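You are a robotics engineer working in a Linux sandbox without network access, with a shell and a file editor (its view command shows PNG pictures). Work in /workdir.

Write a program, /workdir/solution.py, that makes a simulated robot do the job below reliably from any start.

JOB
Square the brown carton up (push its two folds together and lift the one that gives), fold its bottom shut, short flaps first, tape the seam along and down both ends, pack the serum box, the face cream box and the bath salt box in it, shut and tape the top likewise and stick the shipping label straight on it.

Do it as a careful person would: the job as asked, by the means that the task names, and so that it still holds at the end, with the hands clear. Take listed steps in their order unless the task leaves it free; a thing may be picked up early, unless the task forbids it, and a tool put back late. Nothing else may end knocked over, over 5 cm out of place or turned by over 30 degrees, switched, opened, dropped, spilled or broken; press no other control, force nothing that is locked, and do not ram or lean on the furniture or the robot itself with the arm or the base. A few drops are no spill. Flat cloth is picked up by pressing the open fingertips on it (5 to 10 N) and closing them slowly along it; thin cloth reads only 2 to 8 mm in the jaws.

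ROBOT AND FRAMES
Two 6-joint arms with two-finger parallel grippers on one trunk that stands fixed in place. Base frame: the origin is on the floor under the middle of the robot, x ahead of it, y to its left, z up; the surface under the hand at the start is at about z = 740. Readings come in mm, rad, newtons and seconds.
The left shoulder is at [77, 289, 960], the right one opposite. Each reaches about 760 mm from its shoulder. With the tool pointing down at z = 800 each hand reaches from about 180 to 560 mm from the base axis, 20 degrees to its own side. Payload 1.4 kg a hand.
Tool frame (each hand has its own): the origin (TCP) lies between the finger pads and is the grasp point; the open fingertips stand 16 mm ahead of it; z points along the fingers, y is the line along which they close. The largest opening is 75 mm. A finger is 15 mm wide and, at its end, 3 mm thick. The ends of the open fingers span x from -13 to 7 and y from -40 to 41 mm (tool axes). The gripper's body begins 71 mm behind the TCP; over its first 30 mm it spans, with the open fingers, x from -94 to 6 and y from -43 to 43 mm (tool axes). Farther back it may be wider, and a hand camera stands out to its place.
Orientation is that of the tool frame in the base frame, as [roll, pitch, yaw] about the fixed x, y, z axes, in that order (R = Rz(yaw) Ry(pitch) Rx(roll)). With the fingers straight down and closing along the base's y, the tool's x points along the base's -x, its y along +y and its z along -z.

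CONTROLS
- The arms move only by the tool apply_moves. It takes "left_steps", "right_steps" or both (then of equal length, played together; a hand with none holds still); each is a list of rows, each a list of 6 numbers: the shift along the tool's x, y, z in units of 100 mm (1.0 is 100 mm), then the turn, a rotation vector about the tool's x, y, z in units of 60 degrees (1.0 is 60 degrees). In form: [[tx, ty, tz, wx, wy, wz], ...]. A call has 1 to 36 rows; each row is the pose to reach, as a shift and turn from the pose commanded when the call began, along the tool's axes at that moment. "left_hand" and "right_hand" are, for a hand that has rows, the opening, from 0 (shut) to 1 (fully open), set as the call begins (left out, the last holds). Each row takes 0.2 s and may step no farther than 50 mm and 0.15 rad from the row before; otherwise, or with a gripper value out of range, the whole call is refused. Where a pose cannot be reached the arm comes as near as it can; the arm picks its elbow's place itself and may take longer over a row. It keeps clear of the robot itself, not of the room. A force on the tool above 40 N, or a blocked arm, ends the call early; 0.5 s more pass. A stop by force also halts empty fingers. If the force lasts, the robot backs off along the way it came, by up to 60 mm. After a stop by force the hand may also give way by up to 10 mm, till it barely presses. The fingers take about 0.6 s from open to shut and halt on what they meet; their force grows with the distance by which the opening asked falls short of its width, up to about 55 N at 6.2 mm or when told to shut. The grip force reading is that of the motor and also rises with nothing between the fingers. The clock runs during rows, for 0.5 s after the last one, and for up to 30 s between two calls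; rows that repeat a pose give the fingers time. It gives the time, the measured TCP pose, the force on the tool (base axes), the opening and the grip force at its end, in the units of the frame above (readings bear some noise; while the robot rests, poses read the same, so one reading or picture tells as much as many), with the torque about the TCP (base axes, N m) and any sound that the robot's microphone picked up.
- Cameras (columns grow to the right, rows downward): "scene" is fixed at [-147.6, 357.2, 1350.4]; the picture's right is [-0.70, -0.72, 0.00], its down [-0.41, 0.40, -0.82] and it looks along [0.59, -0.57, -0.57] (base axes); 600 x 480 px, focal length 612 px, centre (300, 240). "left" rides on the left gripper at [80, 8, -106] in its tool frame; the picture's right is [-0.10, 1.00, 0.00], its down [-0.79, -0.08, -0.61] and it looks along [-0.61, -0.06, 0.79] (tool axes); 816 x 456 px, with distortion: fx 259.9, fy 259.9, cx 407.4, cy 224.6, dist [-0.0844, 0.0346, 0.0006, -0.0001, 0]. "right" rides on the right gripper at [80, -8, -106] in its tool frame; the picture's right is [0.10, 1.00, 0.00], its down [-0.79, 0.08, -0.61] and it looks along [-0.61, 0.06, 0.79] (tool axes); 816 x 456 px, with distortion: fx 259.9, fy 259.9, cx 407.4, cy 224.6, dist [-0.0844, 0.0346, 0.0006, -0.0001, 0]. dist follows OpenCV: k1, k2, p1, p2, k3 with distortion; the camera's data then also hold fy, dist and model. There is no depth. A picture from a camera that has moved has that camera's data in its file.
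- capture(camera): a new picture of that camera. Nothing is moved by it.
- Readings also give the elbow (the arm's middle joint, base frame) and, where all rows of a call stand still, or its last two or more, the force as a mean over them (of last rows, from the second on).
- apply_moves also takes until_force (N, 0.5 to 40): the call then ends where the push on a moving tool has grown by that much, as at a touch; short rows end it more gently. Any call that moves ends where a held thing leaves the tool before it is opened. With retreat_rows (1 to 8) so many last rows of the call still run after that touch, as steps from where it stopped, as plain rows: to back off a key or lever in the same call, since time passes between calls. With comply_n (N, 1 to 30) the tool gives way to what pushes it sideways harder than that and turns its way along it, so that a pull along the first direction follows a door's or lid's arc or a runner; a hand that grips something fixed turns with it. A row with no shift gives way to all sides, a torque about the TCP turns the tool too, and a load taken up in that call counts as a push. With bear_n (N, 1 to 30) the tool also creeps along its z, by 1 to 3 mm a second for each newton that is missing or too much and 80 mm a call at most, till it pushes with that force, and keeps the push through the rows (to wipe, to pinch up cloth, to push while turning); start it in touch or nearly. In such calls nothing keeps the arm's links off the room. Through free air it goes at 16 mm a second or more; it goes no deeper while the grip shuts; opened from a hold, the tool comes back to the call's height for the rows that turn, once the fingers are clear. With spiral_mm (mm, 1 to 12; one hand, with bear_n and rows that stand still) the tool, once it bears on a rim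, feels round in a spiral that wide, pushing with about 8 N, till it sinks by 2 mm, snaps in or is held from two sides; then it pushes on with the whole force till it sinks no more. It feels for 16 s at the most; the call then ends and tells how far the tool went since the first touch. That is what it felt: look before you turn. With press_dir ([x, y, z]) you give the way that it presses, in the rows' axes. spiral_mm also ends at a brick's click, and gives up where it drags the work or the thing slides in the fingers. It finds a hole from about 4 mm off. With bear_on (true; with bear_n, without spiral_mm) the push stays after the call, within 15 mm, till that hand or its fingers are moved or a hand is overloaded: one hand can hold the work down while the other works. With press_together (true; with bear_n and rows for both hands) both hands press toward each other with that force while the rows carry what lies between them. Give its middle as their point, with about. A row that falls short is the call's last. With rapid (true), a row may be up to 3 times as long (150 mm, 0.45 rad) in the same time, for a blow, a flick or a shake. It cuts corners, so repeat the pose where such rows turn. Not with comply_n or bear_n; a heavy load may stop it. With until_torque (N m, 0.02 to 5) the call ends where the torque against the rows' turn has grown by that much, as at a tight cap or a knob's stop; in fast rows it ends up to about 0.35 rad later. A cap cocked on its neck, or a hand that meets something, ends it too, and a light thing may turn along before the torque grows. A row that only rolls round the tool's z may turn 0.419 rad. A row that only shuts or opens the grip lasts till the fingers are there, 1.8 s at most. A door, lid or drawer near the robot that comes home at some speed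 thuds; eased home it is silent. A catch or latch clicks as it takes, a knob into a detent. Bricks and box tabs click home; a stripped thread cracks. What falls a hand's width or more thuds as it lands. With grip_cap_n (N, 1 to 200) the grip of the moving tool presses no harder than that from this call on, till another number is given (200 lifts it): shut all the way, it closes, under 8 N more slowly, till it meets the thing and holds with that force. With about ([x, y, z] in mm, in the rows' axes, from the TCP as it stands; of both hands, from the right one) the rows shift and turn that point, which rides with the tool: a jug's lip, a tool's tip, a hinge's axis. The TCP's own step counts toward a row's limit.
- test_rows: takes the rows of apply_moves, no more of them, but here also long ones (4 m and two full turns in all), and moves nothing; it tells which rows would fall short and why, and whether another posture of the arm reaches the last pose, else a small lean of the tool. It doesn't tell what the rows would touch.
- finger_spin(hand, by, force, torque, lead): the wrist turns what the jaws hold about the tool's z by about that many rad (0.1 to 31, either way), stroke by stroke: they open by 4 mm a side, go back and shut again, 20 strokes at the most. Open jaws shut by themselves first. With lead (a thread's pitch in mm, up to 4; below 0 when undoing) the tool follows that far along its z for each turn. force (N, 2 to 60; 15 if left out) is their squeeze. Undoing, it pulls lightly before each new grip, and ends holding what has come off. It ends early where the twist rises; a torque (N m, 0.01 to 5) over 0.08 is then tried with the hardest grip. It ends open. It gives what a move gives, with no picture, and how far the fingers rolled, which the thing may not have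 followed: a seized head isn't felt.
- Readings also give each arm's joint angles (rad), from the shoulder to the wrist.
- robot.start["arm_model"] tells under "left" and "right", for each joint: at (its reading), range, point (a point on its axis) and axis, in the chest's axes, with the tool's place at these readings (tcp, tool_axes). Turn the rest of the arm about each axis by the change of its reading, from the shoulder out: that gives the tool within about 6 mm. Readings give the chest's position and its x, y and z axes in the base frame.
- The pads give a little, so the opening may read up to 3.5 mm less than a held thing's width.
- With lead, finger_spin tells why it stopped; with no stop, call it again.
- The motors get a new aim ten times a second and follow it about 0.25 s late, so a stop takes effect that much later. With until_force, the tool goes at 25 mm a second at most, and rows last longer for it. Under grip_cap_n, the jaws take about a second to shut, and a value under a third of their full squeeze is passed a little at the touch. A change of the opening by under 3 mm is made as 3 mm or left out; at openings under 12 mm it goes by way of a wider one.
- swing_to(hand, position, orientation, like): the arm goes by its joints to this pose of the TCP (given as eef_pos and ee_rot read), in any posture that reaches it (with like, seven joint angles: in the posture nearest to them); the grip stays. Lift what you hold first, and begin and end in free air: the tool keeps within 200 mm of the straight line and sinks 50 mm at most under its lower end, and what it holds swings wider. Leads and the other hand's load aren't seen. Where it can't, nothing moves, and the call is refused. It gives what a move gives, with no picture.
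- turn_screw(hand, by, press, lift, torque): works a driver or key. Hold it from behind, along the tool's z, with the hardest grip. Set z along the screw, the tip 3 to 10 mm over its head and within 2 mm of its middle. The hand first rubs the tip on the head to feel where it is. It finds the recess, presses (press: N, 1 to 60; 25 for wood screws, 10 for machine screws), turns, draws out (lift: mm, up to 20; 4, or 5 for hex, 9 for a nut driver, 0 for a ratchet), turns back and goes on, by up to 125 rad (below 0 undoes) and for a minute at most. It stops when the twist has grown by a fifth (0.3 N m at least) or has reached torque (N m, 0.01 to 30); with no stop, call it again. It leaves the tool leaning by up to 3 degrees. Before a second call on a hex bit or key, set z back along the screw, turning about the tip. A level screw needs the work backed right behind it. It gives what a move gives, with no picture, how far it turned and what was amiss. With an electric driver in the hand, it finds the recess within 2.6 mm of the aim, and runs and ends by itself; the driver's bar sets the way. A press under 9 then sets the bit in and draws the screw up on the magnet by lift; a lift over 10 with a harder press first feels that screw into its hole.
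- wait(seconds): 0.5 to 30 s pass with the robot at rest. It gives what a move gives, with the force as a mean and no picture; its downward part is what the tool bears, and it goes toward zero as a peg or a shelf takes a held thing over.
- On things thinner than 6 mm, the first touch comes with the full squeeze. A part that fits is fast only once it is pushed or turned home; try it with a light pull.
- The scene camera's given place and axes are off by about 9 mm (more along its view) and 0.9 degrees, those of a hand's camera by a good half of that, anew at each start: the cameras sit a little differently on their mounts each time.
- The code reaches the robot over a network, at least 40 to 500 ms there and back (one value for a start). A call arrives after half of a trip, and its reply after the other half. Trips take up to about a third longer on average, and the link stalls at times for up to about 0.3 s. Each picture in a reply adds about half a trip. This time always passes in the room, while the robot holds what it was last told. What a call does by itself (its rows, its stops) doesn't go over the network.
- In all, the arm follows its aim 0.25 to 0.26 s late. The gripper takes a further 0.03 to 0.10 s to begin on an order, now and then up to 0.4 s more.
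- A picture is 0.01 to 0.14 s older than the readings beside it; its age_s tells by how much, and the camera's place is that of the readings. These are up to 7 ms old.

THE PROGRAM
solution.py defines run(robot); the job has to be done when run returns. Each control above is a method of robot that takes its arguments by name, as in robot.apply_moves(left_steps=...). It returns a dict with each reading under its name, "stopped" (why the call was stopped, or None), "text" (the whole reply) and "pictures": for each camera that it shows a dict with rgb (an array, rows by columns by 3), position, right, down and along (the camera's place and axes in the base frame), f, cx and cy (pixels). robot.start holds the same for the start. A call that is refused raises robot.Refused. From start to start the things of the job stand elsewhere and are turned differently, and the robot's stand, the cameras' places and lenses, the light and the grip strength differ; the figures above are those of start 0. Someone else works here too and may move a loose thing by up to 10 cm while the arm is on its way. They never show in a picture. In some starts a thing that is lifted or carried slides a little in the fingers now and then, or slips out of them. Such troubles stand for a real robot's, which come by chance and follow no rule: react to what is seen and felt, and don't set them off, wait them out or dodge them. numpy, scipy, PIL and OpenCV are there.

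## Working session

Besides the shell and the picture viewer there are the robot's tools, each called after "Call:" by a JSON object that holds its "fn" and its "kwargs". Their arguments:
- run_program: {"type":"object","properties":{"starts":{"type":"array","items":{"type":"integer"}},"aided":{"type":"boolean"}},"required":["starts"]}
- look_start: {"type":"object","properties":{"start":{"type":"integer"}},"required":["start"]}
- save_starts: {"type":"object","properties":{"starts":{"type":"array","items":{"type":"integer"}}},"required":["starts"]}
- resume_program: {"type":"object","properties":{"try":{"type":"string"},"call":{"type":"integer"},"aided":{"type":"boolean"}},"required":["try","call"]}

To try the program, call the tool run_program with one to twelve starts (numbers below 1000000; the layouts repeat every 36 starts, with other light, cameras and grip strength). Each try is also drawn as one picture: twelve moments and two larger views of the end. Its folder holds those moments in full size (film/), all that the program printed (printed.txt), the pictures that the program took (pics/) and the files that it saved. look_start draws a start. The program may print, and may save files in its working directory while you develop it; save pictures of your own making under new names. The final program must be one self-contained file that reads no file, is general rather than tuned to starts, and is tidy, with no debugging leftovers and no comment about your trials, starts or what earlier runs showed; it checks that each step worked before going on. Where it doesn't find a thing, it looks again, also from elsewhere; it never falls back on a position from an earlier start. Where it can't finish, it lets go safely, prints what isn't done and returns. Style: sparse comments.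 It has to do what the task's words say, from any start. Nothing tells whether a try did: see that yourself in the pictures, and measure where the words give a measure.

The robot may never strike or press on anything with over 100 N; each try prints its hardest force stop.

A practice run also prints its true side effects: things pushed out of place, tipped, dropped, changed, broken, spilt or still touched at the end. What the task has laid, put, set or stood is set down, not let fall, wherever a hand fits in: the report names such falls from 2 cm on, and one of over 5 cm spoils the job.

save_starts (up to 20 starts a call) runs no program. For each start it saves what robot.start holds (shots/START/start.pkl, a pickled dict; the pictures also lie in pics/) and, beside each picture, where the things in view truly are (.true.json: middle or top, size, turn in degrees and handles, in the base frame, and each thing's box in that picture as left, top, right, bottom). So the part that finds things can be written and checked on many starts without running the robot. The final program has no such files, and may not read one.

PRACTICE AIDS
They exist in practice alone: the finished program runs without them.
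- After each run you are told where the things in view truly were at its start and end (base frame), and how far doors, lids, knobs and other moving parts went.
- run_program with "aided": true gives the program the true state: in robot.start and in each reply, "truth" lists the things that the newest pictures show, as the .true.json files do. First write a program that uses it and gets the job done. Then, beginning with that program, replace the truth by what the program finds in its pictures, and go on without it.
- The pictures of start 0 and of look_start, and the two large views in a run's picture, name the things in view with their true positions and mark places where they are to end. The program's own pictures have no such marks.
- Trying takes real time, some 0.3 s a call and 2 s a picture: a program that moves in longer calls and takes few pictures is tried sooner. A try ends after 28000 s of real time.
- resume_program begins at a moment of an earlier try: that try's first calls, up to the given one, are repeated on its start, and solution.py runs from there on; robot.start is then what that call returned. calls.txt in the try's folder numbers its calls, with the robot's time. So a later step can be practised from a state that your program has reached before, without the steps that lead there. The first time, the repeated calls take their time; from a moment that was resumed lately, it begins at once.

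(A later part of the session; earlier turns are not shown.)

```bash
cd /workdir; cat lib/a_geom.py lib/b_motion.py
```

```text
import contextlib
import copy
import itertools
import re

import cv2
import numpy as np
from scipy.optimize import least_squares
from scipy.spatial.transform import Rotation

HANDS = ("left", "right")
OTHER = {"left": "right", "right": "left"}
SIDE = {"left": 1.0, "right": -1.0}
X, Y, Z = np.eye(3)
TABLE = 740.0


# ---------------------------------------------------------------- geometry

def unit(v):
    v = np.asarray(v, float)
    return v / np.linalg.norm(v, axis=-1, keepdims=True)


def dot(a, b):
    return (a * b).sum(-1)


def rot(axis, deg):
    v = unit(axis) * np.radians(np.asarray(deg, float))[..., None]
    return Rotation.from_rotvec(v.reshape(-1, 3)).as_matrix().reshape(v.shape[:-1] + (3, 3))


def rotvec(R):
    return Rotation.from_matrix(R.reshape(-1, 3, 3)).as_rotvec().reshape(R.shape[:-1])


def pose(p=(0, 0, 0), R=np.eye(3)):
    p, R = np.asarray(p, float), np.asarray(R, float)
    T = np.zeros(np.broadcast_shapes(p.shape[:-1], R.shape[:-2]) + (4, 4))
    T[..., :3, :3], T[..., :3, 3], T[..., 3, 3] = R, p, 1.0
    return T


def inv(T):
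    return np.linalg.inv(T)


def put(T, pts):
    return np.asarray(pts, float) @ T[:3, :3].T + T[:3, 3]


def spun(R, v):
    return (R[..., :3, :3] @ np.asarray(v, float)[..., None])[..., 0]


def frame(z, x):
    """Axes with the given z, and x as near to the given one as can be."""
    z = unit(z)
    x = unit(x - z * dot(np.asarray(x, float), z)[..., None])
    z = np.broadcast_to(z, x.shape)
    return np.stack([x, np.cross(z, x), z], -1)


def heading(deg):
    a = np.radians(deg)
    return np.stack([np.cos(a), np.sin(a), 0.0 * a], -1)


def bearing(v):
    return float(np.degrees(np.arctan2(v[1], v[0])))


def wrap(deg, period=360.0):
    return (deg + period / 2) % period - period / 2


def grid_of(*axes):
    return np.array(list(itertools.product(*axes)), float)


def shifted(T, d):
    return pose(T[..., :3, 3] + d, T[..., :3, :3])


def blend(A, B, s):
    R = A[:3, :3] @ Rotation.from_rotvec(s * rotvec(A[:3, :3].T @ B[:3, :3])).as_matrix()
    return pose(A[:3, 3] + s * (B[:3, 3] - A[:3, 3]), R)


def apart(A, B):
    """Distance and angle between poses."""
    cos = ((A[..., :3, :3] * B[..., :3, :3]).sum((-1, -2)) - 1) / 2
    return np.linalg.norm(B[..., :3, 3] - A[..., :3, 3], axis=-1), np.arccos(np.clip(cos, -1, 1))


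def orientations(axis, upto, step=12, rolls=20):
    """Tool orientations whose fingers lie within upto degrees of axis."""
    F = frame(axis, np.array([-1.0, 0.013, -0.7]))
    zs = [F[:, 2]]
    for t in np.radians(np.arange(step, upto + 1, step)):
        a = np.linspace(0, 2 * np.pi, max(4, int(2 * np.pi * np.sin(t) / np.radians(step))), endpoint=False)
        zs += list(np.c_[np.sin(t) * np.cos(a), np.sin(t) * np.sin(a), np.full(len(a), np.cos(t))] @ F.T)
    return (frame(np.array(zs), F[:, 0] + 0.01)[:, None] @ rot(Z, np.arange(0, 360, rolls))).reshape(-1, 3, 3)


# ---------------------------------------------------------------- the arm

Q_LO = np.array([-2.583, -1.536, 0.035, -1.536, 0.035, -2.059])
Q_HI = np.array([3.019, 2.059, 3.054, 1.536, 3.107, 2.059])
UPPER, FORE, FORE_BEND = 264.0, float(np.hypot(245.0, 60.0)), float(np.arctan2(60.0, 245.0))
WRIST, HAND_LEN, HAND_OFF = 74.0, 166.3, 44.0
TIP = np.array([1.0, 0.0, 16.0])
TIP_CORNERS = np.array([[x, y, 16.0] for x in (7, -5) for y in (2, -2)])


def root(hand):
    return np.array([60.0, 300.0 * SIDE[hand], 960.0])


def nominal_mount(hand):
    return pose([79.5, 7.7 * SIDE[hand], -106.0], frame([-0.6092, -0.0597 * SIDE[hand], 0.7908], [-0.0975 * SIDE[hand], 0.9952, 0.0]))


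def links(hand, q):
    """Points on the six joint axes, the axes, and the tool's pose."""
    s = SIDE[hand]
    q1, q2, q3, q4, q5, q6 = (np.asarray(q)[..., i, None] for i in range(6))
    e = np.cos(q1) * X - s * np.sin(q1) * Y
    n = np.cos(q1) * Y + s * np.sin(q1) * X
    along = lambda a: np.sin(a) * e + np.cos(a) * Z
    shoulder = root(hand) + 20.0 * e
    elbow = shoulder + UPPER * along(q2)
    wrist = elbow + FORE * along(q2 + q3 - FORE_BEND)
    d = along(q2 + q3 + q4)
    centre = wrist + WRIST * d
    b = s * (q5 - np.pi / 2)
    z, y0 = np.cos(b) * d + np.sin(b) * n, np.cos(b) * n - np.sin(b) * d
    k = np.cross(n, d)
    x = np.cos(q6) * k - s * np.sin(q6) * y0
    T = pose(centre + HAND_LEN * z + HAND_OFF * x, np.stack([x, np.cross(z, x), z], -1))
    points = np.stack([root(hand) + 0 * e, shoulder, elbow, wrist, centre, centre], -2)
    return points, np.stack([-s * Z + 0 * e, n, n, n, -s * k, -s * z], -2), T


def fk(hand, q):
    return links(hand, q)[2]


def ik(hand, T):
    """Joint angles for a tool pose, and the reach to spare in units of 100 mm."""
    s = SIDE[hand]
    x, z = T[..., :3, 0], T[..., :3, 2]
    v = T[..., :3, 3] - HAND_LEN * z - HAND_OFF * x - root(hand)
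    yaw = np.arctan2(v[..., 1], v[..., 0])
    e, n = heading(np.degrees(yaw)), heading(np.degrees(yaw) + 90)
    b = np.arcsin(np.clip(dot(z, n), -1, 1))
    a4 = np.arctan2(dot(z, e), z[..., 2]) % (2 * np.pi)
    d = np.sin(a4)[..., None] * e + np.cos(a4)[..., None] * Z
    r, h = dot(v, e) - 20.0 - WRIST * np.sin(a4), v[..., 2] - WRIST * np.cos(a4)
    reach = np.hypot(r, h)
    bend = np.arccos(np.clip((reach ** 2 - UPPER ** 2 - FORE ** 2) / (2 * UPPER * FORE), -1, 1))
    q2 = np.arctan2(r, h) - np.arctan2(FORE * np.sin(bend), UPPER + FORE * np.cos(bend))
    q3 = bend + FORE_BEND
    y0 = np.cos(b)[..., None] * n - np.sin(b)[..., None] * d
    roll = np.arctan2(dot(x, y0), dot(x, np.cross(y0, z)))
    return np.stack([-s * yaw, q2, q3, a4 - q2 - q3, np.pi / 2 + s * b, -s * roll], -1), (UPPER + FORE - 4.0 - reach) / 100.0


def hand_balls(opening):
    """Spheres (x, y, z, radius) round the hand in its tool frame; the first four are the fingertips."""
    finger = [(7, 2, 16), (-5, 2, 16), (7, 6, -10), (-22, 6, -10), (8, 15, -32), (-42, 15, -28), (-66, 20, -39),
              (-92, 24, -45), (8, 25, -60), (-42, 25, -60), (-92, 24, -65)]
    balls = [(x, s * (opening / 2 + y), z, 0) for x, y, z in finger for s in (-1, 1)]
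    balls += [(x, y, -85, 15) for x in (-8, -44, -80) for y in (-32, 0, 32)]
    balls += [(-44, 0, -120, 36), (-44, 0, -166, 46), (85, 0, -122, 24), (50, 0, -125, 9), (20, 0, -125, 9)]
    return np.array(balls, float)


def box(p, R, half):
    return pose(p, R), np.asarray(half, float)


def corners(T, half, more):
    """Points round a box that is widened by more."""
    return put(T, np.r_[grid_of((-1, 0, 1), (-1, 0, 1), (1,)), grid_of((-1, 1), (-1, 1), (-1,))] * (half + [more, more, 0]))


def box_gap(balls, T, half):
    d = np.abs((balls[..., :3] - T[:3, 3].astype(np.float32)) @ T[:3, :3].astype(np.float32)) - half.astype(np.float32)
    out = np.maximum(d, 0)
    return np.sqrt(np.einsum("...i,...i", out, out)) + np.minimum(np.maximum(np.maximum(d[..., 0], d[..., 1]), d[..., 2]), 0) - balls[..., 3]


def clearance(balls, boxes):
    gap = np.full(balls.shape[:-2], 200.0)
    for T, half in boxes:
        gap = np.minimum(gap, box_gap(balls, T, half).min(-1))
    return gap


def ball_gap(A, B):
    a, b = A[..., :3] - np.float32([400, 0, 900]), B[..., :3] - np.float32([400, 0, 900])
    d2 = dot(a, a)[..., :, None] + dot(b, b)[..., None, :] - 2 * a @ np.swapaxes(b, -1, -2)
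    return (np.sqrt(np.maximum(d2, 0)) - A[..., :, None, 3] - B[..., None, :, 3]).min((-1, -2))


TRUNK = [box([0, 0, 700], np.eye(3), [135, 360, 200])] + [box([60, y, 950], np.eye(3), [60, 60, 60]) for y in (-300, 300)]
TOP = [box([600, 0, TABLE - 50], np.eye(3), [450, 1200, 50])]
from a_geom import *
def trace(*a):  #D
    f = lambda w, i=0: w.arm.hand[0] + ':' + ','.join(f'{k[:4]}{m[i]:.1f}' for k, m in w.margins.items())  #D
    print('   ', *[f(x) if isinstance(x, Ways) else f(*x) if isinstance(x, tuple) and isinstance(x[0], Ways) else np.round(x, 1).tolist() if isinstance(x, (np.ndarray, float, np.floating)) else x for x in a], flush=True)  #D


# ---------------------------------------------------------------- moving

STIFFNESS = np.array([80.0, 80, 80, 10, 10, 10])
STICTION = np.array([.005, .012, .011, .010, .008, .007])
NO_FORCE = np.zeros(3)


class Failed(Exception):
    pass


class Stopped(Failed):
    pass


class Moved(Failed):
    pass


class Arm:
    """One arm: its calibration, what it was told, and what it holds."""

    def __init__(self, hand):
        self.hand = hand
        self.base, self.offset, self.mount = np.eye(4), np.zeros(6), nominal_mount(hand)
        self.q = self.read = self.command = self.aim = None
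        self.opening = self.width = 75.0
        self.push, self.play, self.gripping = NO_FORCE, np.zeros(6), False
        self.wood = np.zeros(3, np.float32)
        self.release()

    def hold(self, balls, weight=0.0, centre=NO_FORCE, lever=NO_FORCE):
        self.held, self.weight, self.centre, self.lever = balls, weight, centre, lever

    def release(self):
        self.hold(np.zeros((0, 4)))

    def tool(self, q):
        return self.base @ fk(self.hand, q + self.offset)

    @property
    def at(self):
        return self.tool(self.q)

    @property
    def goal(self):
        return self.tool(self.aim)

    def solve(self, T):
        """Joint readings for a true tool pose, and their least distance to a limit."""
        q, spare = ik(self.hand, inv(self.base) @ T)
        q = q - self.offset
        return q, np.minimum(np.minimum(q - Q_LO, Q_HI - q).min(-1), 3 * spare)

    def balls(self, q, opening=None):
        """Spheres round the hand, what it holds and, last of all, five along the forearm."""
        points, _, T = links(self.hand, q + self.offset)
        B = np.r_[hand_balls(self.width if opening is None else opening), self.held]
        k = np.linspace(0, 1, 5)[:, None]
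        P = np.concatenate([B[:, :3] @ np.swapaxes(T[..., :3, :3], -1, -2) + T[..., None, :3, 3],
                            points[..., 3:4, :] * (1 - k) + points[..., 2:3, :] * k], -2)
        radii = np.broadcast_to(np.r_[B[:, 3], 46, 38, 38, 45, 55][:, None], P.shape[:-1] + (1,))
        return np.concatenate([put(self.base, P), radii], -1).astype(np.float32)

    def lag(self, q, force):
        """How far the soft joints give under a force of the tool and the weight that it carries."""
        points, axes, T = links(self.hand, q)
        levers = lambda p: np.cross(axes, ((T[..., :3, 3] + spun(T, p))[..., None, :] - points) / 1000)
        return (dot(levers(self.lever), force[..., None, :]) + self.weight * levers(self.centre)[..., 2]) / STIFFNESS

    def told(self, T, force):
        """Spheres round the bare arm as it is commanded; by this the robot judges whether the arms would meet."""
        q = self.solve(T)[0]
        return np.delete(self.balls(q + self.lag(q, force), 26.0), slice(-5 - len(self.held), -5), -2)

    def order(self, q, force):
        self.play = np.clip(self.play + 1.5 * (q - self.aim), -STICTION, STICTION)
        self.aim, self.push = q, force
        return fk(self.hand, np.clip(q + self.play + self.lag(q, force), Q_LO + .01, Q_HI - .01))

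    def exerted(self):
        """The force of the tool, by how far the joints trail their command."""
        idle = self.lag(self.q, NO_FORCE)
        J = np.array([self.lag(self.q, e) - idle for e in np.eye(3)]).T
        return np.linalg.lstsq(J, ik(self.hand, self.command)[0] - self.q - self.play - idle, rcond=None)[0]


class Ways:
    """Candidate tool paths (candidates x keys) of one arm, scored by their worst margin; 1 is ample."""

    def __init__(self, arm, T, opening=0.0, count=600):
        q, room = arm.solve(T)
        keep = np.argsort(-room.min(1))[:max(int((room.min(1) > 0.08).sum()), 10)]
        self.arm, self.T, self.index, self.count = arm, T[keep], keep, count
        self.balls = arm.balls(q[keep], opening)
        self.margins = {"reach": room[keep].min(1) / 0.25, "trunk": clearance(self.balls[..., :-3, :], TRUNK).min(1) / 25}
        self.bonus = -0.12 * np.abs(q[keep, 0] - arm.aim).max(-1)

    def clear(self, name, boxes, mm, keys=slice(None), first=0):
        self.margins[name] = clearance(self.balls[:, keys, first:], boxes).min(1) / mm
        return self.prune()

    def slope(self, touched, keys, give=0.0):
        """The fingers have to stand off what their tips touch."""
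        far = np.minimum(np.linalg.norm(hand_balls(0)[4:, :3] - TIP, axis=1), 70)
        gaps = [box_gap(self.balls[:, k, 4:4 + len(far)], *b) / far for k, b in zip(keys, touched)]
        self.margins["slope"] = (np.min(gaps, (0, 2)) + give) / 0.25
        return self.prune()

    def score(self):
        M = np.array(list(self.margins.values()))
        return np.minimum(M.min(0), 1.3) + 0.2 * np.minimum(M, 2).mean(0) + self.bonus

    def prune(self, count=None):
        keep = np.argsort(-self.score())[:count or self.count]
        self.T, self.balls, self.index, self.bonus = self.T[keep], self.balls[keep], self.index[keep], self.bonus[keep]
        self.margins = {k: m[keep] for k, m in self.margins.items()}
        return self

    def margin(self, i=0):
        return np.min([m[i] for m in self.margins.values()], 0)

    def by_group(self, groups, size):
        """The best margin in each group of size candidates."""
        best = np.full(groups, -9.0)
        np.maximum.at(best, self.index // size, self.margin(slice(None)))
        return best

    def best(self):
        trace('way', self.arm.hand, self)  #D
        if self.margin() < 0:
            raise Failed("the hand cannot get there")
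        return list(self.T[0])


def best_pair(a, b, keys=(-1,)):
    """The best two ways of the two arms that keep apart."""
    ia, ib = (np.unique(np.geomspace(1, len(w.T), 36).astype(int) - 1) for w in (a, b))
    A, B = (w.balls[i][:, [min(k, w.T.shape[1] - 1) for k in keys], ::2] for w, i in ((a, ia), (b, ib)))
    gap = np.array([ball_gap(one, B).min(1) for one in A])
    sa, sb = a.score()[ia][:, None], b.score()[ib][None]
    i, j = np.unravel_index(np.argmax(np.minimum(np.minimum(sa, sb), (gap - 15) / 22) + 0.3 * (sa + sb)), gap.shape)
    trace('pair', round(float(gap[i, j])), (a, ia[i]), (b, ib[j]))  #D
    if min(a.margin(ia[i]), b.margin(ib[j]), gap[i, j]) < 0:
        raise Failed("the hands cannot get there")
    return a.T[ia[i]], b.T[ib[j]]


POINTING = orientations(-Z, 96)


def fingertip_paths(points, normals, turns=None, facing=0.15):
    """Poses of shut fingers whose tips touch a surface at the points, in all orientations that face it."""
    R = POINTING[:, None] if turns is None else (turns[:, None] @ POINTING[None, :, None]).reshape(-1, len(points), 3, 3)
    R = np.broadcast_to(R, (len(R), len(points), 3, 3))
    R = R[(dot(R[..., 2], normals) < -facing).all(1)]
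    return touching(points, normals, R)


def touching(points, normals, R):
    tips = TIP_CORNERS @ np.swapaxes(R, -1, -2)
    middle = tips.mean(-2)
    sunk = dot(tips, normals[..., None, :]).min(-1) - dot(middle, normals)
    return pose(points - middle - sunk[..., None] * normals, R)


def resting_pose(hand):
    return pose([300, 380 * SIDE[hand], 980], frame([0.2, 0, -1], -X))


class Mover:
    def __init__(self, robot):
        self.robot, self.heard = robot, ""
        self.arms = {h: Arm(h) for h in HANDS}
        self.left, self.right = self.arms["left"], self.arms["right"]
        self.rng = np.random.default_rng(0)
        self.note(robot.start)
        for arm in self.arms.values():
            arm.command, arm.aim = arm.read, arm.q

    def note(self, reply):
        for h, arm in self.arms.items():
            if h + "_eef_pos" in reply:
                arm.read = pose(reply[h + "_eef_pos"], Rotation.from_euler("xyz", reply[h + "_ee_rot"]).as_matrix())
                arm.q, arm.opening = np.delete(reply[h + "_joint angles"], 2), reply[h + "_opening"]
        return reply

    def call(self, name, **args):
        return self.note(getattr(self.robot, name)(**args))

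    def play(self, paths, grips=None, hold=0, fast=False, **options):
        """Runs lists of (joint readings, force) as rows."""
        grips = grips or {}
        paths = {h: paths.get(h) or [(self.arms[h].aim, self.arms[h].push)] for h in {*paths, *grips}}
        count = max(map(len, paths.values())) + hold
        keys = {h: [self.arms[h].order(*p[min(i, len(p) - 1)]) for i in range(count)] for h, p in paths.items()}
        for h, width in grips.items():
            self.arms[h].width, self.arms[h].gripping = width, False
            options[h + "_hand"] = width / 75.0
        if fast:
            options["rapid"] = True
        rows, resumes = self.rows(keys, fast), 4
        while rows:
            steps = {}
            for h, p in rows.items():
                D = inv(self.arms[h].command) @ np.array(p[:36])
                steps[h + "_steps"] = np.c_[D[:, :3, 3] / 100, rotvec(D[:, :3, :3]) / (np.pi / 3)].tolist()
                self.arms[h].command = p[:36][-1]
            reply = self.call("apply_moves", **steps, **options)
            self.heard += "".join(line for line in reply["text"].splitlines() if line.startswith("heard"))
            if not reply["stopped"] and "out of reach" not in reply["text"]:
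                rows = {h: p[36:] for h, p in rows.items() if p[36:]}
                continue
            # A stop resets the commands of both arms. A hand that only touched a thing may also be said to have lost it.
            lost = re.search(r"row (\d+) \((\w+) hand\): the held thing", reply["stopped"] or "")
            if not (lost and resumes) or self.arms[lost[2]].gripping:
                self.settle()
                raise Stopped(reply["stopped"] or "a pose is out of reach")
            left = {h: p[min(int(lost[1]), len(p)) - 1:] for h, p in rows.items()}
            keys = {h: left.get(h) or [arm.command] * len(next(iter(left.values()))) for h, arm in self.arms.items()}
            self.resync()
            rows, resumes = self.rows({h: [blend(self.arms[h].command, p[0], 0.5)] + p for h, p in keys.items()}, fast), resumes - 1

    def rows(self, keys, fast):
        """The commands that lead through the keys in steps that are allowed."""
        limit = np.array([49.0, 0.148]) * (3 if fast else 1)
        legs = {h: list(zip([self.arms[h].command] + p, p)) for h, p in keys.items()}
        parts = np.max([[np.max(apart(*leg) / limit) for leg in p] for p in legs.values()], 0).astype(int) + 1
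        return {h: [blend(*leg, (j + 1) / n) for leg, n in zip(p, parts) for j in range(n)] for h, p in legs.items()}

    def resync(self):
        """Sets the arms' commands to where they stand."""
        for arm in self.arms.values():
            arm.command = arm.read
            with contextlib.suppress(self.robot.Refused):
                self.call("swing_to", hand=arm.hand, position=arm.read[:3, 3].tolist(), like=np.insert(arm.q, 2, 0.0).tolist(),
                          orientation=Rotation.from_matrix(arm.read[:3, :3]).as_euler("xyz").tolist())

    def settle(self):
        self.resync()
        for arm in self.arms.values():
            arm.aim, arm.push, arm.play = arm.q, NO_FORCE, np.zeros(6)

    def grip(self, hand, force, hold, **goal):
        self.go(grips={hand: 0}, hold=hold, options=dict(grip_cap_n=force), **goal)
        self.arms[hand].gripping = True
        return self.arms[hand].opening

    def ungrip(self, hand, opening, hold, **goal):
        self.go(grips={hand: opening}, hold=hold, options=dict(grip_cap_n=200), **goal)

    def go(self, mm=35.0, rad=0.12, rows=1, grips=None, hold=0, options=None, **goals):
        """Straight moves, in step for both hands, through lists of poses or of (pose, force)."""
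        legs = {}
        for h, G in goals.items():
            G = [g if isinstance(g, tuple) else (g, NO_FORCE) for g in (G if isinstance(G, list) else [G])]
            legs[h] = [(self.arms[h].goal, self.arms[h].push)] + G
        paths = {h: [] for h in legs}
        for i in range(max(map(len, legs.values()), default=1) - 1):
            moving = {h: L[i:i + 2] for h, L in legs.items() if i + 1 < len(L)}
            n = max([rows] + [int(np.ceil(np.max(apart(a[0], b[0]) / np.array([mm, rad])))) for a, b in moving.values()])
            for h, ((A, f), (B, g)) in moving.items():
                for s in np.arange(1, n + 1) / n:
                    paths[h].append((self.arms[h].solve(blend(A, B, s))[0], f + (g - f) * s))
        self.play(paths, grips, hold, **(options or {}))

    def curve(self, arm, goal, boxes, other, opening, margin=25.0):
        """A joint-space curve to goal that keeps off the boxes and the other arm, and how badly it fails to."""
        s = np.linspace(0, 1, 25)[:, None]
        line, bows = arm.aim + s * (goal - arm.aim), np.c_[3 * s * (1 - s) ** 2, 3 * s * s * (1 - s)]

        def gaps(Q):
            B = arm.balls(Q, opening)
            gap = np.minimum(clearance(B, boxes), clearance(B[..., :-3, :], TRUNK))
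            return B, gap if other is None else np.minimum(gap, ball_gap(B, other) - 35)

        ends, end_gaps = gaps(line[[0, -1]])

        def cost(bend):
            Q = np.clip(line + bows @ bend, np.minimum(Q_LO + .05, line), np.maximum(Q_HI - .05, line))
            Q[..., 2] = np.maximum(Q[..., 2], np.minimum(0.55, line[:, 2]))
            B, gap = gaps(Q)
            away = [np.linalg.norm(B[..., ::6, :3] - e[::6, :3], axis=-1).min(-1) for e in ends]
            need = np.minimum(margin, np.minimum(end_gaps[0] + 0.15 * away[0], end_gaps[1] + 0.15 * away[1]) - 2)
            T = fk(arm.hand, Q)
            mm, rad = apart(T[..., 1:, :, :], T[..., :-1, :, :])
            short = np.maximum(need - gap, 0)
            return np.maximum(mm / 45, rad / 0.14).sum(-1) + short.sum(-1) + 2 * short.max(-1), short.max(-1), Q

        best = [c[0] for c in cost(np.zeros((1, 2, 6)))]
        for attempt in range(4):
            if best[1] < 4 + 2 * attempt:
                break
            mean, spread = np.zeros((2, 6)), np.full((2, 6), 0.3 + 0.15 * attempt)
            for _ in range(7):
                bend = mean + spread * self.rng.standard_normal((40, 2, 6))
                bend[0] = mean
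                total, short, Q = cost(bend)
                elite = np.argsort(total)[:6]
                mean, spread = bend[elite].mean(0), 0.5 * spread + 0.4 * bend[elite].std(0)
                if total[elite[0]] < best[0]:
                    best = [total[elite[0]], short[elite[0]], Q[elite[0]]]
        return best[2], best[1]

    def travel(self, boxes, grips=None, speed=1.0, **goals):
        """Free moves round the obstacles, of both hands at once where they can pass each other."""
        grips = grips or {}
        wide = {h: max(arm.width, grips.get(h, 0)) for h, arm in self.arms.items()}
        goal = {h: self.arms[h].solve(T)[0] for h, T in goals.items()}
        shape = lambda h, q: self.arms[h].balls(q, wide[h])
        if len(goal) == 2:
            plan = {h: self.curve(self.arms[h], goal[h], boxes, None, wide[h]) for h in HANDS}
            gap = ball_gap(*(shape(h, plan[h][0]) for h in HANDS))
            if gap.min() < min(58, gap[0] - 2, gap[-1] - 2):
                first = max(HANDS, key=lambda h: ball_gap(shape(h, plan[h][0]), shape(OTHER[h], self.arms[OTHER[h]].aim)).min())
                for h in (first, OTHER[first]):
                    self.travel(boxes, {k: v for k, v in grips.items() if k == h}, speed, **{h: goals[h]})
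                return
        else:
            plan = {h: self.curve(self.arms[h], goal[h], boxes, shape(OTHER[h], self.arms[OTHER[h]].aim), wide[h]) for h in goal}
        if max(short for _, short in plan.values()) > 18:
            raise Failed("no free way for the arm")
        steps = [apart(T[1:], T[:-1]) for T in (fk(h, Q) for h, (Q, _) in plan.items())]
        time = np.r_[0, np.cumsum(np.max([np.maximum(mm / 45, rad / 0.135) for mm, rad in steps], 0) / speed + 1e-6)]
        when = np.linspace(0, time[-1], int(time[-1]) + 2)[1:]
        paths = {h: [(q, NO_FORCE) for q in np.array([np.interp(when, time, c) for c in Q.T]).T] for h, (Q, _) in plan.items()}
        self.play(paths, grips, fast=speed > 1)
```

```bash
cd /workdir; cat lib/b2_cam.py lib/b3_find.py
```

```text
from b_motion import *


# ---------------------------------------------------------------- the hand cameras

def nudge(x):
    return pose(x[:3], Rotation.from_rotvec(x[3:6]).as_matrix())


def pick_pixels(image, uv):
    flat = uv.reshape(len(uv), -1, 2).astype(np.float32)
    return cv2.remap(image, flat, None, cv2.INTER_LINEAR).reshape(uv.shape[:-1] + image.shape[2:])


class View:
    """A hand camera's picture, with the arms as they stood."""

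    def __init__(self, picture, arm, other, opening=None):
        self.rgb, self.arm, self.q, self.opening = picture["rgb"], arm, arm.q, arm.opening if opening is None else opening
        self.log = (2048 * cv2.GaussianBlur(np.log(self.rgb + np.float32(8)), (0, 0), 0.8)).astype(np.int16)
        self.K = np.array([[picture["f"], 0, picture["cx"]], [0, picture.get("fy", picture["f"]), picture["cy"]], [0, 0, 1.0]])
        self.dist = np.array(picture.get("dist", np.zeros(5)), float)
        self.blockers, self.outlines = other.balls(other.q) if other else [], False
        self.place(arm.at @ arm.mount)

    def place(self, T):
        """Sets the camera's pose and masks both hands."""
        self.T, self.eye = T, T[:3, 3]
        mask = np.zeros(self.rgb.shape[:2], np.uint8)
        outer = hand_balls(self.opening)[:22, :3]
        B = np.r_[outer, np.clip(outer, [-99, -self.opening / 2, -99], [99, self.opening / 2, 99])]
        for part in (B[0::2], B[1::2], grid_of((-92, 8), (-42, 42), (-64, -105))):
            cv2.fillConvexPoly(mask, cv2.convexHull(self.pixels(put(inv(self.arm.mount), part)).astype(np.int32)), 1)
        for *centre, radius in self.blockers:
            ray = put(inv(T), centre)
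            if ray[2] > max(radius + 15, 0.4 * np.linalg.norm(ray)):
                rim = ray + (radius + 10) * heading(np.arange(0, 360, 45)) @ frame(ray, Y + 0.01).T
                cv2.fillConvexPoly(mask, self.pixels(rim).astype(np.int32), 1)
        mask[[0, -1]] = mask[:, [0, -1]] = 1
        self.free = 1 - cv2.dilate(mask, np.ones((9, 9)))

    def pixels(self, local):
        n = np.clip(local[..., :2] / np.maximum(local[..., 2:], 1e-3), -3, 3)
        r2 = dot(n, n)[..., None]
        k1, k2, p1, p2, _ = self.dist
        n = n * (1 + k1 * r2 + k2 * r2 * r2 + 2 * (n @ [p2, p1])[..., None]) + r2 * [p2, p1]
        return n * self.K.diagonal()[:2] + self.K[:2, 2]

    def project(self, P):
        return self.pixels((P - self.eye) @ self.T[:3, :3])

    def local_rays(self, uv):
        n = cv2.undistortPointsIter(np.asarray(uv, float).reshape(-1, 1, 2), self.K, self.dist, None, None, (3, 20, 1e-6))
        return unit(np.c_[n.reshape(-1, 2), np.ones(len(n))])

    def filtered(self, kind):
        """The view without dark print ("plain"), or with colour alone ("tint"), which shows only outlines."""
        view = copy.copy(self)
        if kind == "plain":
            view.log = cv2.morphologyEx(self.log, cv2.MORPH_CLOSE, cv2.getStructuringElement(cv2.MORPH_ELLIPSE, (9, 9)))
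        if kind == "tint":
            view.log, view.outlines = cv2.transform(self.log, 1.5 * np.eye(3) - 0.5), True
        return view

    def colours(self, uv):
        return pick_pixels(self.log, uv) / np.float32(2048)

    def shows(self, P, solids=(), own=()):
        """Which points lie in the picture and behind neither a hand nor a solid."""
        seen = (pick_pixels(self.free, self.project(P)) > 0) & ((P - self.eye) @ self.T[:3, 2] > 20)
        for i, (T, half) in enumerate([*own, *solids]):
            eye, way = put(inv(T), self.eye), (P - self.eye) @ T[:3, :3] + 1e-9
            ends = np.sort([(-half - eye) / way, (half - eye) / way], 0)
            first, last = ends[0].max(-1), ends[1].min(-1)
            behind = (first > 1 - 6 / np.linalg.norm(way, axis=-1)) & (i >= len(own) or not self.outlines)
            seen &= (first > last) | (last < 0) | behind
        return seen

    def edges_near(self, P, D, reach):
        """For pieces P +- D of a model's edges: the likeliest edge pixel within reach mm, its normal and strength."""
        uv, along = self.project(P), (self.project(P + D) - self.project(P - D)) / 2
        normal = unit(along[:, ::-1] * [-1, 1] + 1e-9)
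        across = np.maximum(reach * self.K[0, 0] / np.linalg.norm(P - self.eye, axis=1), 2.5)[:, None] * np.linspace(-1, 1, 25)
        grid = uv[:, None, None] + across[..., None, None] * normal[:, None, None] + np.linspace(-0.8, 0.8, 5)[:, None] * along[:, None, None]
        step = np.linalg.norm((self.colours(grid + normal[:, None, None]) - self.colours(grid - normal[:, None, None])).mean(2), axis=-1)
        before, here, after = step[:, :-2], step[:, 1:-1], step[:, 2:]
        worth = (here >= before) * (here > after) * here / (here + 0.12)
        k, rows = np.argmax(worth * np.exp(-0.7 * np.linspace(-1, 1, 23) ** 2), 1), np.arange(len(P))
        peak = np.clip(0.5 * (before - after) / np.minimum(before + after - 2 * here, -1e-6), -1, 1)[rows, k]
        return uv + ((k - 11 + peak) * across[:, 13])[:, None] * normal, normal, worth[rows, k]

    def from_above(self, xs, ys, z, solids=()):
        """The picture on a level plane, as (red, blue, brightness) against the table's colour, and where it is valid."""
        P = np.stack(np.broadcast_arrays(xs[:, None], ys[None], z), -1).astype(np.float32)
        steep = self.eye[2] - z > 0.4 * np.linalg.norm(P - self.eye, axis=-1)
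        colour = (self.colours(self.project(P)) - self.arm.wood) @ np.array([[1, 0, 0], [-1, -1, 1], [0, 1, 0]], np.float32)
        return colour, self.shows(P, solids) & steep


def features(view):
    grey = cv2.cvtColor(view.rgb, cv2.COLOR_RGB2GRAY)
    hands = cv2.dilate(1 - view.free[8:-8, 8:-8], np.ones((83, 83))) & (view.rgb[8:-8, 8:-8, 0] < 92)
    free = view.free & (1 - cv2.dilate(np.pad(hands, 8), np.ones((9, 9))))
    points, codes = cv2.SIFT_create(1500, contrastThreshold=0.01, edgeThreshold=12).detectAndCompute(grey, free)
    return view.local_rays([k.pt for k in points]), np.sqrt(codes / codes.sum(1, keepdims=True))


def skewness(a, b, t):
    """By what angle rays a and b, from eyes t apart, miss each other, and its weight."""
    at, bt = np.cross(a, t), np.cross(b, t)
    weight = 1 / np.sqrt(dot(at, at) + dot(bt, bt) + 100.0)
    return dot(a, bt) * weight, weight


def meeting(a, b, t):
    """How far along the rays a and b they come nearest."""
    c = dot(a, b)
    return np.stack([dot(a, t) - c * dot(b, t), c * dot(a, t) - dot(b, t)]) / np.maximum(1 - c * c, 1e-6)


class Calibration:
    """Joint offsets, arm bases and camera mounts, from features that the views share."""

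    SPREAD = np.r_[[0.035] * 6, 8, 8, 8, 0.01, 0.01, 1e-4, 7, 7, 7, 0.01, 0.01, 0.01]
    SLACK = np.r_[[0.7] * 3, [0.0015] * 3]

    def __init__(self, views):
        self.views, self.features = views, [features(v) for v in views]
        self.x = np.zeros(36 + 6 * len(views))
        self.spread = np.r_[self.SPREAD, self.SPREAD, np.tile(self.SLACK, len(views))]

    def arm_model(self, hand, x):
        x, at = x[18 * HANDS.index(hand):][:18], pose(root(hand))
        return at @ nudge(x[6:12]) @ inv(at), x[:6], nominal_mount(hand) @ nudge(x[12:])

    def poses(self, x):
        model = {h: self.arm_model(h, x) for h in HANDS}
        T = np.array([model[v.arm.hand][0] @ fk(v.arm.hand, v.q + model[v.arm.hand][1]) @ model[v.arm.hand][2] for v in self.views])
        slack = x[36:].reshape(-1, 6)
        return pose(T[:, :3, 3] + slack[:, :3], Rotation.from_rotvec(slack[:, 3:]).as_matrix() @ T[:, :3, :3])

    def match(self, gate, ratio):
        T, found = self.poses(self.x), []
        for i, j in itertools.combinations(range(len(T)), 2):
            (a, A), (b, B) = self.features[i], self.features[j]
            like = A @ B.T
            k = like.argmax(1)
            rows = np.arange(len(k))
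            mutual, best = like.argmax(0)[k] == rows, like[rows, k]
            like[rows, k] = 0
            a, b = a, b[k]
            wa, wb, t = a @ T[i, :3, :3].T, b @ T[j, :3, :3].T, T[j, :3, 3] - T[i, :3, 3]
            far = meeting(wa, wb, t)
            keep = mutual & (1 - best < ratio ** 2 * (1 - like.max(1))) & (np.abs(skewness(wa, wb, t)[0]) < gate)
            keep &= ((far > 60) & (far < 2500)).all(0) | (dot(wa, wb) > np.cos(gate))
            found.append(np.c_[np.tile([i, j], (keep.sum(), 1)), a[keep], b[keep]])
        found = np.concatenate(found)
        self.i, self.j, self.a, self.b = found[:, 0].astype(int), found[:, 1].astype(int), found[:, 2:5], found[:, 5:]

    def rays(self, T):
        return spun(T[self.i], self.a), spun(T[self.j], self.b), T[self.j, :3, 3] - T[self.i, :3, 3]

    def step(self, scale):
        T, n = self.poses(self.x), len(self.views)
        a, b, t = self.rays(T)
        self.miss, weight = skewness(a, b, t)
        shift = np.cross(a, b)
        J = np.zeros((len(a), n, 6))
        rows = np.arange(len(a))
        J[rows, self.i] = np.c_[-shift, np.cross(a, np.cross(b, t))] * weight[:, None]
        J[rows, self.j] = np.c_[shift, np.cross(b, np.cross(t, a))] * weight[:, None]
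        trust = 1 / (1 + (self.miss / scale) ** 2) / max(scale, 0.004)
        J = J.reshape(len(a), -1) * trust[:, None]
        moved = np.array([self.poses(self.x + 1e-5 * e) for e in np.eye(len(self.x))[:36]])
        D = np.concatenate([moved[..., :3, 3] - T[:, :3, 3], rotvec(moved[..., :3, :3] @ np.swapaxes(T[:, :3, :3], 1, 2))], -1)
        D = np.r_[D.reshape(36, -1) / 1e-5, np.eye(6 * n)]
        self.x -= np.linalg.solve(D @ (J.T @ J) @ D.T + np.diag(self.spread ** -2), D @ (J.T @ (self.miss * trust)) + self.x / self.spread ** 2)

    def solve(self):
        self.match(0.2, 0.75)
        for scale in np.geomspace(0.06, 0.003, 16):
            self.step(scale)
        self.match(0.012, 0.85)
        for scale in (0.005, 0.004, 0.003, 0.003, 0.002, 0.002):
            self.step(scale)

    def apply(self, level=np.eye(4)):
        """Hands the result, moved by level, to the arms and views. Gives the points that were seen well."""
        T = level @ self.poses(self.x)
        for view, camera in zip(self.views, T):
            base, view.arm.offset, view.arm.mount = self.arm_model(view.arm.hand, self.x)
            view.arm.base = level @ base
            view.place(camera)
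        a, b, t = self.rays(T)
        far = meeting(a, b, t)
        good = (np.abs(self.miss) < 0.003) & (far.min(0) > 60) & (far.max(0) < 3000 * np.linalg.norm(np.cross(a, b), axis=1))
        return (T[self.i, :3, 3] + far[0][:, None] * a)[good]
from b2_cam import *


# ---------------------------------------------------------------- finding things

TINTS = dict(teal=(-0.72, 0.2), pink=(0.16, 0.33), yellow=(-0.04, -0.47), white=(-0.15, 0.22), red=(0.69, 0.2))


def placed(p, z=TABLE):
    p = np.asarray(p, float)
    return pose(p[..., :3] * [1, 1, 0] + z * Z, rot(Z, p[..., 2]))


def loop(points):
    return np.stack([points, np.roll(points, 1, 0)], 1)


def rectangle(x0, x1, y0, y1, z):
    return loop(np.array([[x0, y0, z], [x1, y0, z], [x1, y1, z], [x0, y1, z]], float))


def circle(x, y, z, radius):
    return loop([x, y, z] + radius / 0.987 * heading(np.arange(0, 360, 22.5)))


def block(x0, x1, y0, y1, z0, z1):
    """The edges and the solid of a cuboid."""
    top, foot = rectangle(x0, x1, y0, y1, z1), rectangle(x0, x1, y0, y1, z0)
    low, high = np.array([x0, y0, z0]), np.array([x1, y1, z1])
    return np.r_[top, np.stack([top[:, 0], foot[:, 0]], 1), foot], box((low + high) / 2, np.eye(3), (high - low) / 2 - 0.5)


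def patch(tint, weight, xs, ys, z):
    return [(tint, weight / len(xs) / len(ys), x, y, z) for x in xs for y in ys]


def carried(T, edges, solids):
    return put(T, edges), [(T @ S, half) for S, half in solids]


class Shape:
    """A rigid thing on the table: its edges, its solids and its coloured patches. Its state is (x, y, yaw)."""

    spread = np.array([30.0, 30, 20])

    def __init__(self, edges, solids=(), patches=(), period=360, look=None):
        self.edges, self.solids, self.patches, self.period, self.look = np.array(edges, float), solids, patches, period, look

    def model(self, p):
        return carried(placed(p), self.edges, self.solids)


def pieces(edges, counts=None):
    """Edges cut into pieces: their middles, their half vectors, and how many each edge gave."""
    way = edges[:, 1] - edges[:, 0]
    counts = np.ceil(np.linalg.norm(way, axis=1) / 22).astype(int) if counts is None else counts
    edge = np.repeat(np.arange(len(edges)), counts)
    at = (np.arange(len(edge)) - (np.cumsum(counts) - counts)[edge] + 0.5) / counts[edge]
    return edges[edge, 0] + at[:, None] * way[edge], (way / counts[:, None] / 2)[edge], counts


def fit(views, model, p, spread, solids=(), reaches=(12, 8, 5, 3.5)):
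    """Moves a model's edges onto those in the pictures. Gives its state, the share that was found, and their number."""
    start = p = np.array(p, float)
    counts = pieces(model(p)[0])[2]
    for reach in reaches:
        edges, own = model(p)
        P, D, _ = pieces(edges, counts)
        moved = np.array([pieces(model(p + 0.01 * e)[0], counts)[0] for e in np.diag(spread)])
        rows = []
        for v in views:
            seen = v.shows(P, solids, own)
            if seen.any():
                at, normal, worth = v.edges_near(P[seen], D[seen], reach)
                mm = np.linalg.norm(P[seen] - v.eye, axis=1) / v.K[0, 0]
                miss = dot(v.project(P[seen]) - at, normal) * mm
                slope = (dot(v.project(moved[:, seen]) - at, normal) * mm - miss) / 0.01
                rows.append(np.c_[miss, worth, np.hypot(0.7 * mm, 1.0), slope.T])
        if not rows:
            return start, 0.0, 0
        rows = np.concatenate(rows)
        (miss, worth, noise), J, step = rows[:, :3].T, rows[:, 3:], np.zeros(len(p))
        for _ in range(5):
            weight = worth / noise ** 2 / (1 + ((miss + J @ step) / (0.3 * reach)) ** 2) ** 2
            step = -np.linalg.solve(J.T * weight @ J + np.eye(len(p)), J.T @ (weight * miss) + (p - start) / spread)
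        p = p + step * spread
    found = np.minimum(worth / 0.4, 1) * np.exp(-0.5 * ((miss + J @ step) / noise) ** 2)
    return p, found.mean(), len(found)


def top_view(views, xs, ys, z, tints=()):
    """Means over the views, on a level plane: each tint's likelihood, and the edges as (cos, sin) of twice their angle."""
    total, count = 0.0, 0.0
    for v in views:
        colour, valid = v.from_above(xs, ys, z)
        gx, gy = np.gradient(colour, axis=(0, 1))
        strength = np.sqrt(dot(gx, gx) + dot(gy, gy))
        layers = [k / (strength + 1e-3) / (strength + 0.04) for k in (dot(gx, gx) - dot(gy, gy), 2 * dot(gx, gy))]
        for tint in tints:
            off = np.maximum(colour[..., 2] + 0.8, 0) / 2 if tint == "dark" else np.linalg.norm(colour[..., :2] - np.float32(TINTS[tint]), axis=-1)
            layers.append(np.exp(-0.5 * (off / 0.13) ** 2))
        total, count = total + np.array(layers) * valid, count + valid
    return [cv2.GaussianBlur(k.astype(np.float32), (0, 0), 1.5) for k in total / (count + 0.3)]


def search(views, shape, p, span, turn, best=3):
    """The likeliest states of a shape within span mm (in x and y) and turn degrees of p."""
    edges, solids = shape.model(p)
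    P, D, _ = pieces(put(inv(placed(p)), edges))
    level = np.abs(unit(D)[:, 2]) < 0.1
    if isinstance(shape, Shape):
        level &= P[:, 2] > P[:, 2].max() - 12
    else:
        level &= np.any([v.shows(put(placed(p), P), solids) for v in views], 0)
    P, normal = P[level], np.arctan2(D[level, 0], -D[level, 1])
    tints = sorted({t[0] for t in shape.patches})
    spots = np.r_[P, np.reshape([t[2:] for t in shape.patches], (-1, 3))]
    heights = spots[:, 2].max() - 10 * np.round((spots[:, 2].max() - spots[:, 2]) / 10 - 0.25)
    res, size = 2.5, np.linalg.norm(spots[:, :2], axis=1).max(initial=0)
    border, (nx, ny) = int(size / res) + 2, (np.broadcast_to(span, 2) / res).astype(int)
    xs, ys = (p[i] + res * np.arange(-n - border, n + border + 1) for i, n in enumerate((nx, ny)))
    maps = {z: top_view(views, xs, ys, TABLE + z, tints) for z in set(heights)}
    turn = min(turn, shape.period / 2)
    yaws = p[2] + np.linspace(-turn, turn, 2 * int(np.radians(turn) * size / 7) + 3)
    score = np.zeros((len(yaws), 2 * nx + 1, 2 * ny + 1), np.float16)
    for k, yaw in enumerate(yaws):
        cells = np.round(spots @ rot(Z, yaw).T / res).astype(int) + border
        terms = [[(0, np.cos(a) / len(P)), (1, np.sin(a) / len(P))] for a in 2 * (normal + np.radians(yaw))]
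        terms += [[(2 + tints.index(t[0]), t[1])] for t in shape.patches]
        score[k] = sum(np.float32(weight) * maps[z][layer][i:i + 2 * nx + 1, j:j + 2 * ny + 1]
                       for (i, j, _), z, term in zip(cells, heights, terms) for layer, weight in term)
    found = []
    for _ in range(best):
        k, i, j = np.unravel_index(score.argmax(), score.shape)
        found.append((np.r_[xs[i + border], ys[j + border], yaws[k], p[3:]], float(score[k, i, j])))
        score[np.abs(wrap(yaws - yaws[k], shape.period)) < 12, max(i - 5, 0):i + 6, max(j - 5, 0):j + 7] = -1
    return found


SIZES = {"serum box": np.array([110.0, 38, 38]), "bath salt box": np.array([85.0, 50, 32]), "face cream box": np.array([56.0, 56, 41])}


def box_shape(name, tint):
    a, b, h = SIZES[name] * [0.5, 0.5, 1]
    edges, solid = block(-a, a, -b, b, 0, h)
    patches = patch(tint, 1, np.linspace(6 - a, a - 6, 6), np.linspace(6 - b, b - 6, 4), h)
    patches += patch(tint, -0.5, [-a - 22, a + 22], [-b, 0, b], h) + patch(tint, -0.5, [-a, 0, a], [-b - 22, b + 22], h)
    return Shape(edges, [solid], patches, 90 if a == b else 180, "tint")


def flat_shape():
    edges = [[[260, -50, 12], [260, 50, 12]], [[-110, -50, 5], [-110, 50, 5]]]
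    for s in (-1, 1):
        edges += [[[44, 126 * s, 12], [256, 126 * s, 12]], [[-106, 122 * s, 5], [36, 122 * s, 11]], [[43, 55 * s, 12], [43, 124 * s, 12]],
                  [[37, 55 * s, 11], [37, 120 * s, 11]], [[257, 55 * s, 12], [257, 124 * s, 12]], [[-107, 55 * s, 5], [-107, 120 * s, 5]]]
    return Shape(edges)


def gun_shape():
    edges, solid = block(-152, -32.5, -28.5, -6, 12.5, 45.5)
    patches = patch("red", 0.6, [18, 37, 56], [-11, 8, 27], 52) + patch("red", 0.6, range(-145, -35, 15), [-25, -9], 29)
    return Shape(np.r_[circle(37.3, 7.8, 52, 37), circle(37.3, 7.8, 52, 54), edges], [solid],
                 patches + patch("red", -0.5, range(-145, -35, 15), [-45, 11], 29), 360, "tint")


def label_shape(z=75, dark=0.3):
    """Its x points from the free end into the dark feeder."""
    patches = patch("white", 1 - dark, range(-50, 51, 20), [-33, -11, 11, 33], z) + patch("dark", dark, range(-15, 16, 15), [-48, 48], z)
    return Shape(rectangle(-57, 57, -38, 38, z), [], patches, 180, "plain")


SHAPES = {"flat carton": flat_shape(), "gun": gun_shape(), "label": label_shape(), "serum box": box_shape("serum box", "teal"),
          "bath salt box": box_shape("bath salt box", "yellow"), "face cream box": box_shape("face cream box", "pink")}

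SURVEY = np.radians([[-18, 8, 90, 77, 88, -18], [48, -7, 147, 45, 145, -54], [15, 44, 69, 69, 125, -108], [19, 2, 125, 33, 59, -100],
                     [-53, 3, 141, 49, 27, 103], [5, 43, 74, 64, 55, 109], [27, -7, 155, -26, 88, 99], [3, 14, 80, 64, 91, 3],
                     [28, 17, 79, 73, 96, 28]])
OUTLINES = {"flat carton": ([75, 0, 6], [185, 126, 6]), "gun": ([0, 0, 28], [155, 65, 28]), "label": ([14, 0, 38], [74, 60, 38]),
            **{name: (size * Z / 2, size / 2) for name, size in SIZES.items()}}


def outline(name, p):
    middle, half = OUTLINES[name]
    return placed(p) @ pose(middle), np.array(half, float)


def find(views, name, near, span, turn, solids=()):
    """A thing's state, and how well the pictures bear it out."""
    shape = SHAPES[name]
    plain = [v.filtered(shape.look) for v in views]
    p, score = search(views if shape.look == "tint" else plain, shape, np.array(near, float), span, turn, 1)[0]
    p, share, count = max((fit(plain, shape.model, p + d * Z, shape.spread, solids, (10, 7, 5, 3.5)) for d in (0, -4, 4)), key=lambda f: f[1])
    if name == "label":
        p[2] = wrap(p[2], 180)
    return p, share, count, score


def balance(views):
    """Takes each camera's colour of the table."""
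    xs, ys = np.arange(300, 700, 10.0), np.arange(-500, 200, 10.0)
    for arm in {v.arm for v in views}:
        seen = [colour[valid] for colour, valid in (v.from_above(xs, ys, TABLE) for v in views if v.arm is arm)]
        red, blue, green = np.median([np.median(c, 0) for c in seen if len(c) > 100], 0)
        arm.wood = arm.wood + np.float32([red + green, green, blue + green])


def levelling(views, places):
    """The move of the whole calibration that puts the things on a level table at its height."""
    tilt = lambda x: pose([450, -150, TABLE + x[0]], rot(X, x[1]) @ rot(Y, x[2])) @ pose([-450, 150, -TABLE])

    def model(x):
        edges, solids = zip(*(SHAPES[name].model(p) for name, p in zip(places, x[3:].reshape(-1, 3))))
        return carried(tilt(x), np.concatenate(edges), itertools.chain(*solids))

    x = fit(views, model, np.r_[0, 0, 0, np.ravel(list(places.values()))], np.r_[8, 0.6, 0.6, [10] * 3 * len(places)], (), (10, 7, 5, 3.5, 3.5))[0]
    return inv(tilt(x))


def front_edge(views):
    """The x of the table's edge toward the robot."""
    xs, ys = np.arange(120, 380, 2.0), np.arange(-600, 300, 2.0)
    across = top_view(views, xs, ys, TABLE)[0]
    slopes = np.linspace(-0.06, 0.06, 25)
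    score = np.array([pick_pixels(across, np.stack(np.broadcast_arrays(np.arange(len(ys)), np.arange(len(xs))[:, None] + k * ys / 2), -1)).mean(1) for k in slopes])
    return xs[score.max(0).argmax()]


def clutter(views, cloud, known, edge):
    """Boxes round whatever else stands on the table."""
    res = 5.0
    xs, ys = np.arange(edge + 20, 1000, res), np.arange(-750, 600, res)
    tiles = [v.from_above(xs, ys, TABLE + 10, [(T, half * [1.1, 1.1, 2.2]) for T, half in known]) for v in views]
    odd = sum(valid * (np.linalg.norm(c[..., :2], axis=-1) > 0.13) for c, valid in tiles) / (sum(valid for _, valid in tiles) + 1) > 0.55
    cells = np.stack(np.broadcast_arrays(xs[:, None], ys[None], TABLE + 5, 25.0), -1)[..., None, :]
    odd = cv2.morphologyEx((odd & (clearance(cells, known) > 0)).astype(np.uint8), cv2.MORPH_OPEN, np.ones((3, 3)))
    count, labels = cv2.connectedComponents(cv2.morphologyEx(odd, cv2.MORPH_CLOSE, np.ones((5, 5))))
    boxes = []
    for k in range(1, count):
        if (labels == k).sum() * res ** 2 > 9000:
            (x, y), size, yaw = cv2.minAreaRect(cells[labels == k][:, 0, :2].astype(np.float32))
            T, half = box([x, y, TABLE], rot(Z, yaw), np.r_[np.array(size) / 2 + 5, 400])
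            heights = cloud[box_gap(np.c_[cloud, 0 * cloud[:, 0]], T, half) < 0, 2] - TABLE
            half[2] = max(90, 1.3 * np.percentile(heights, 90) if len(heights) > 20 else 0)
            boxes.append((T, half))
    return boxes
```

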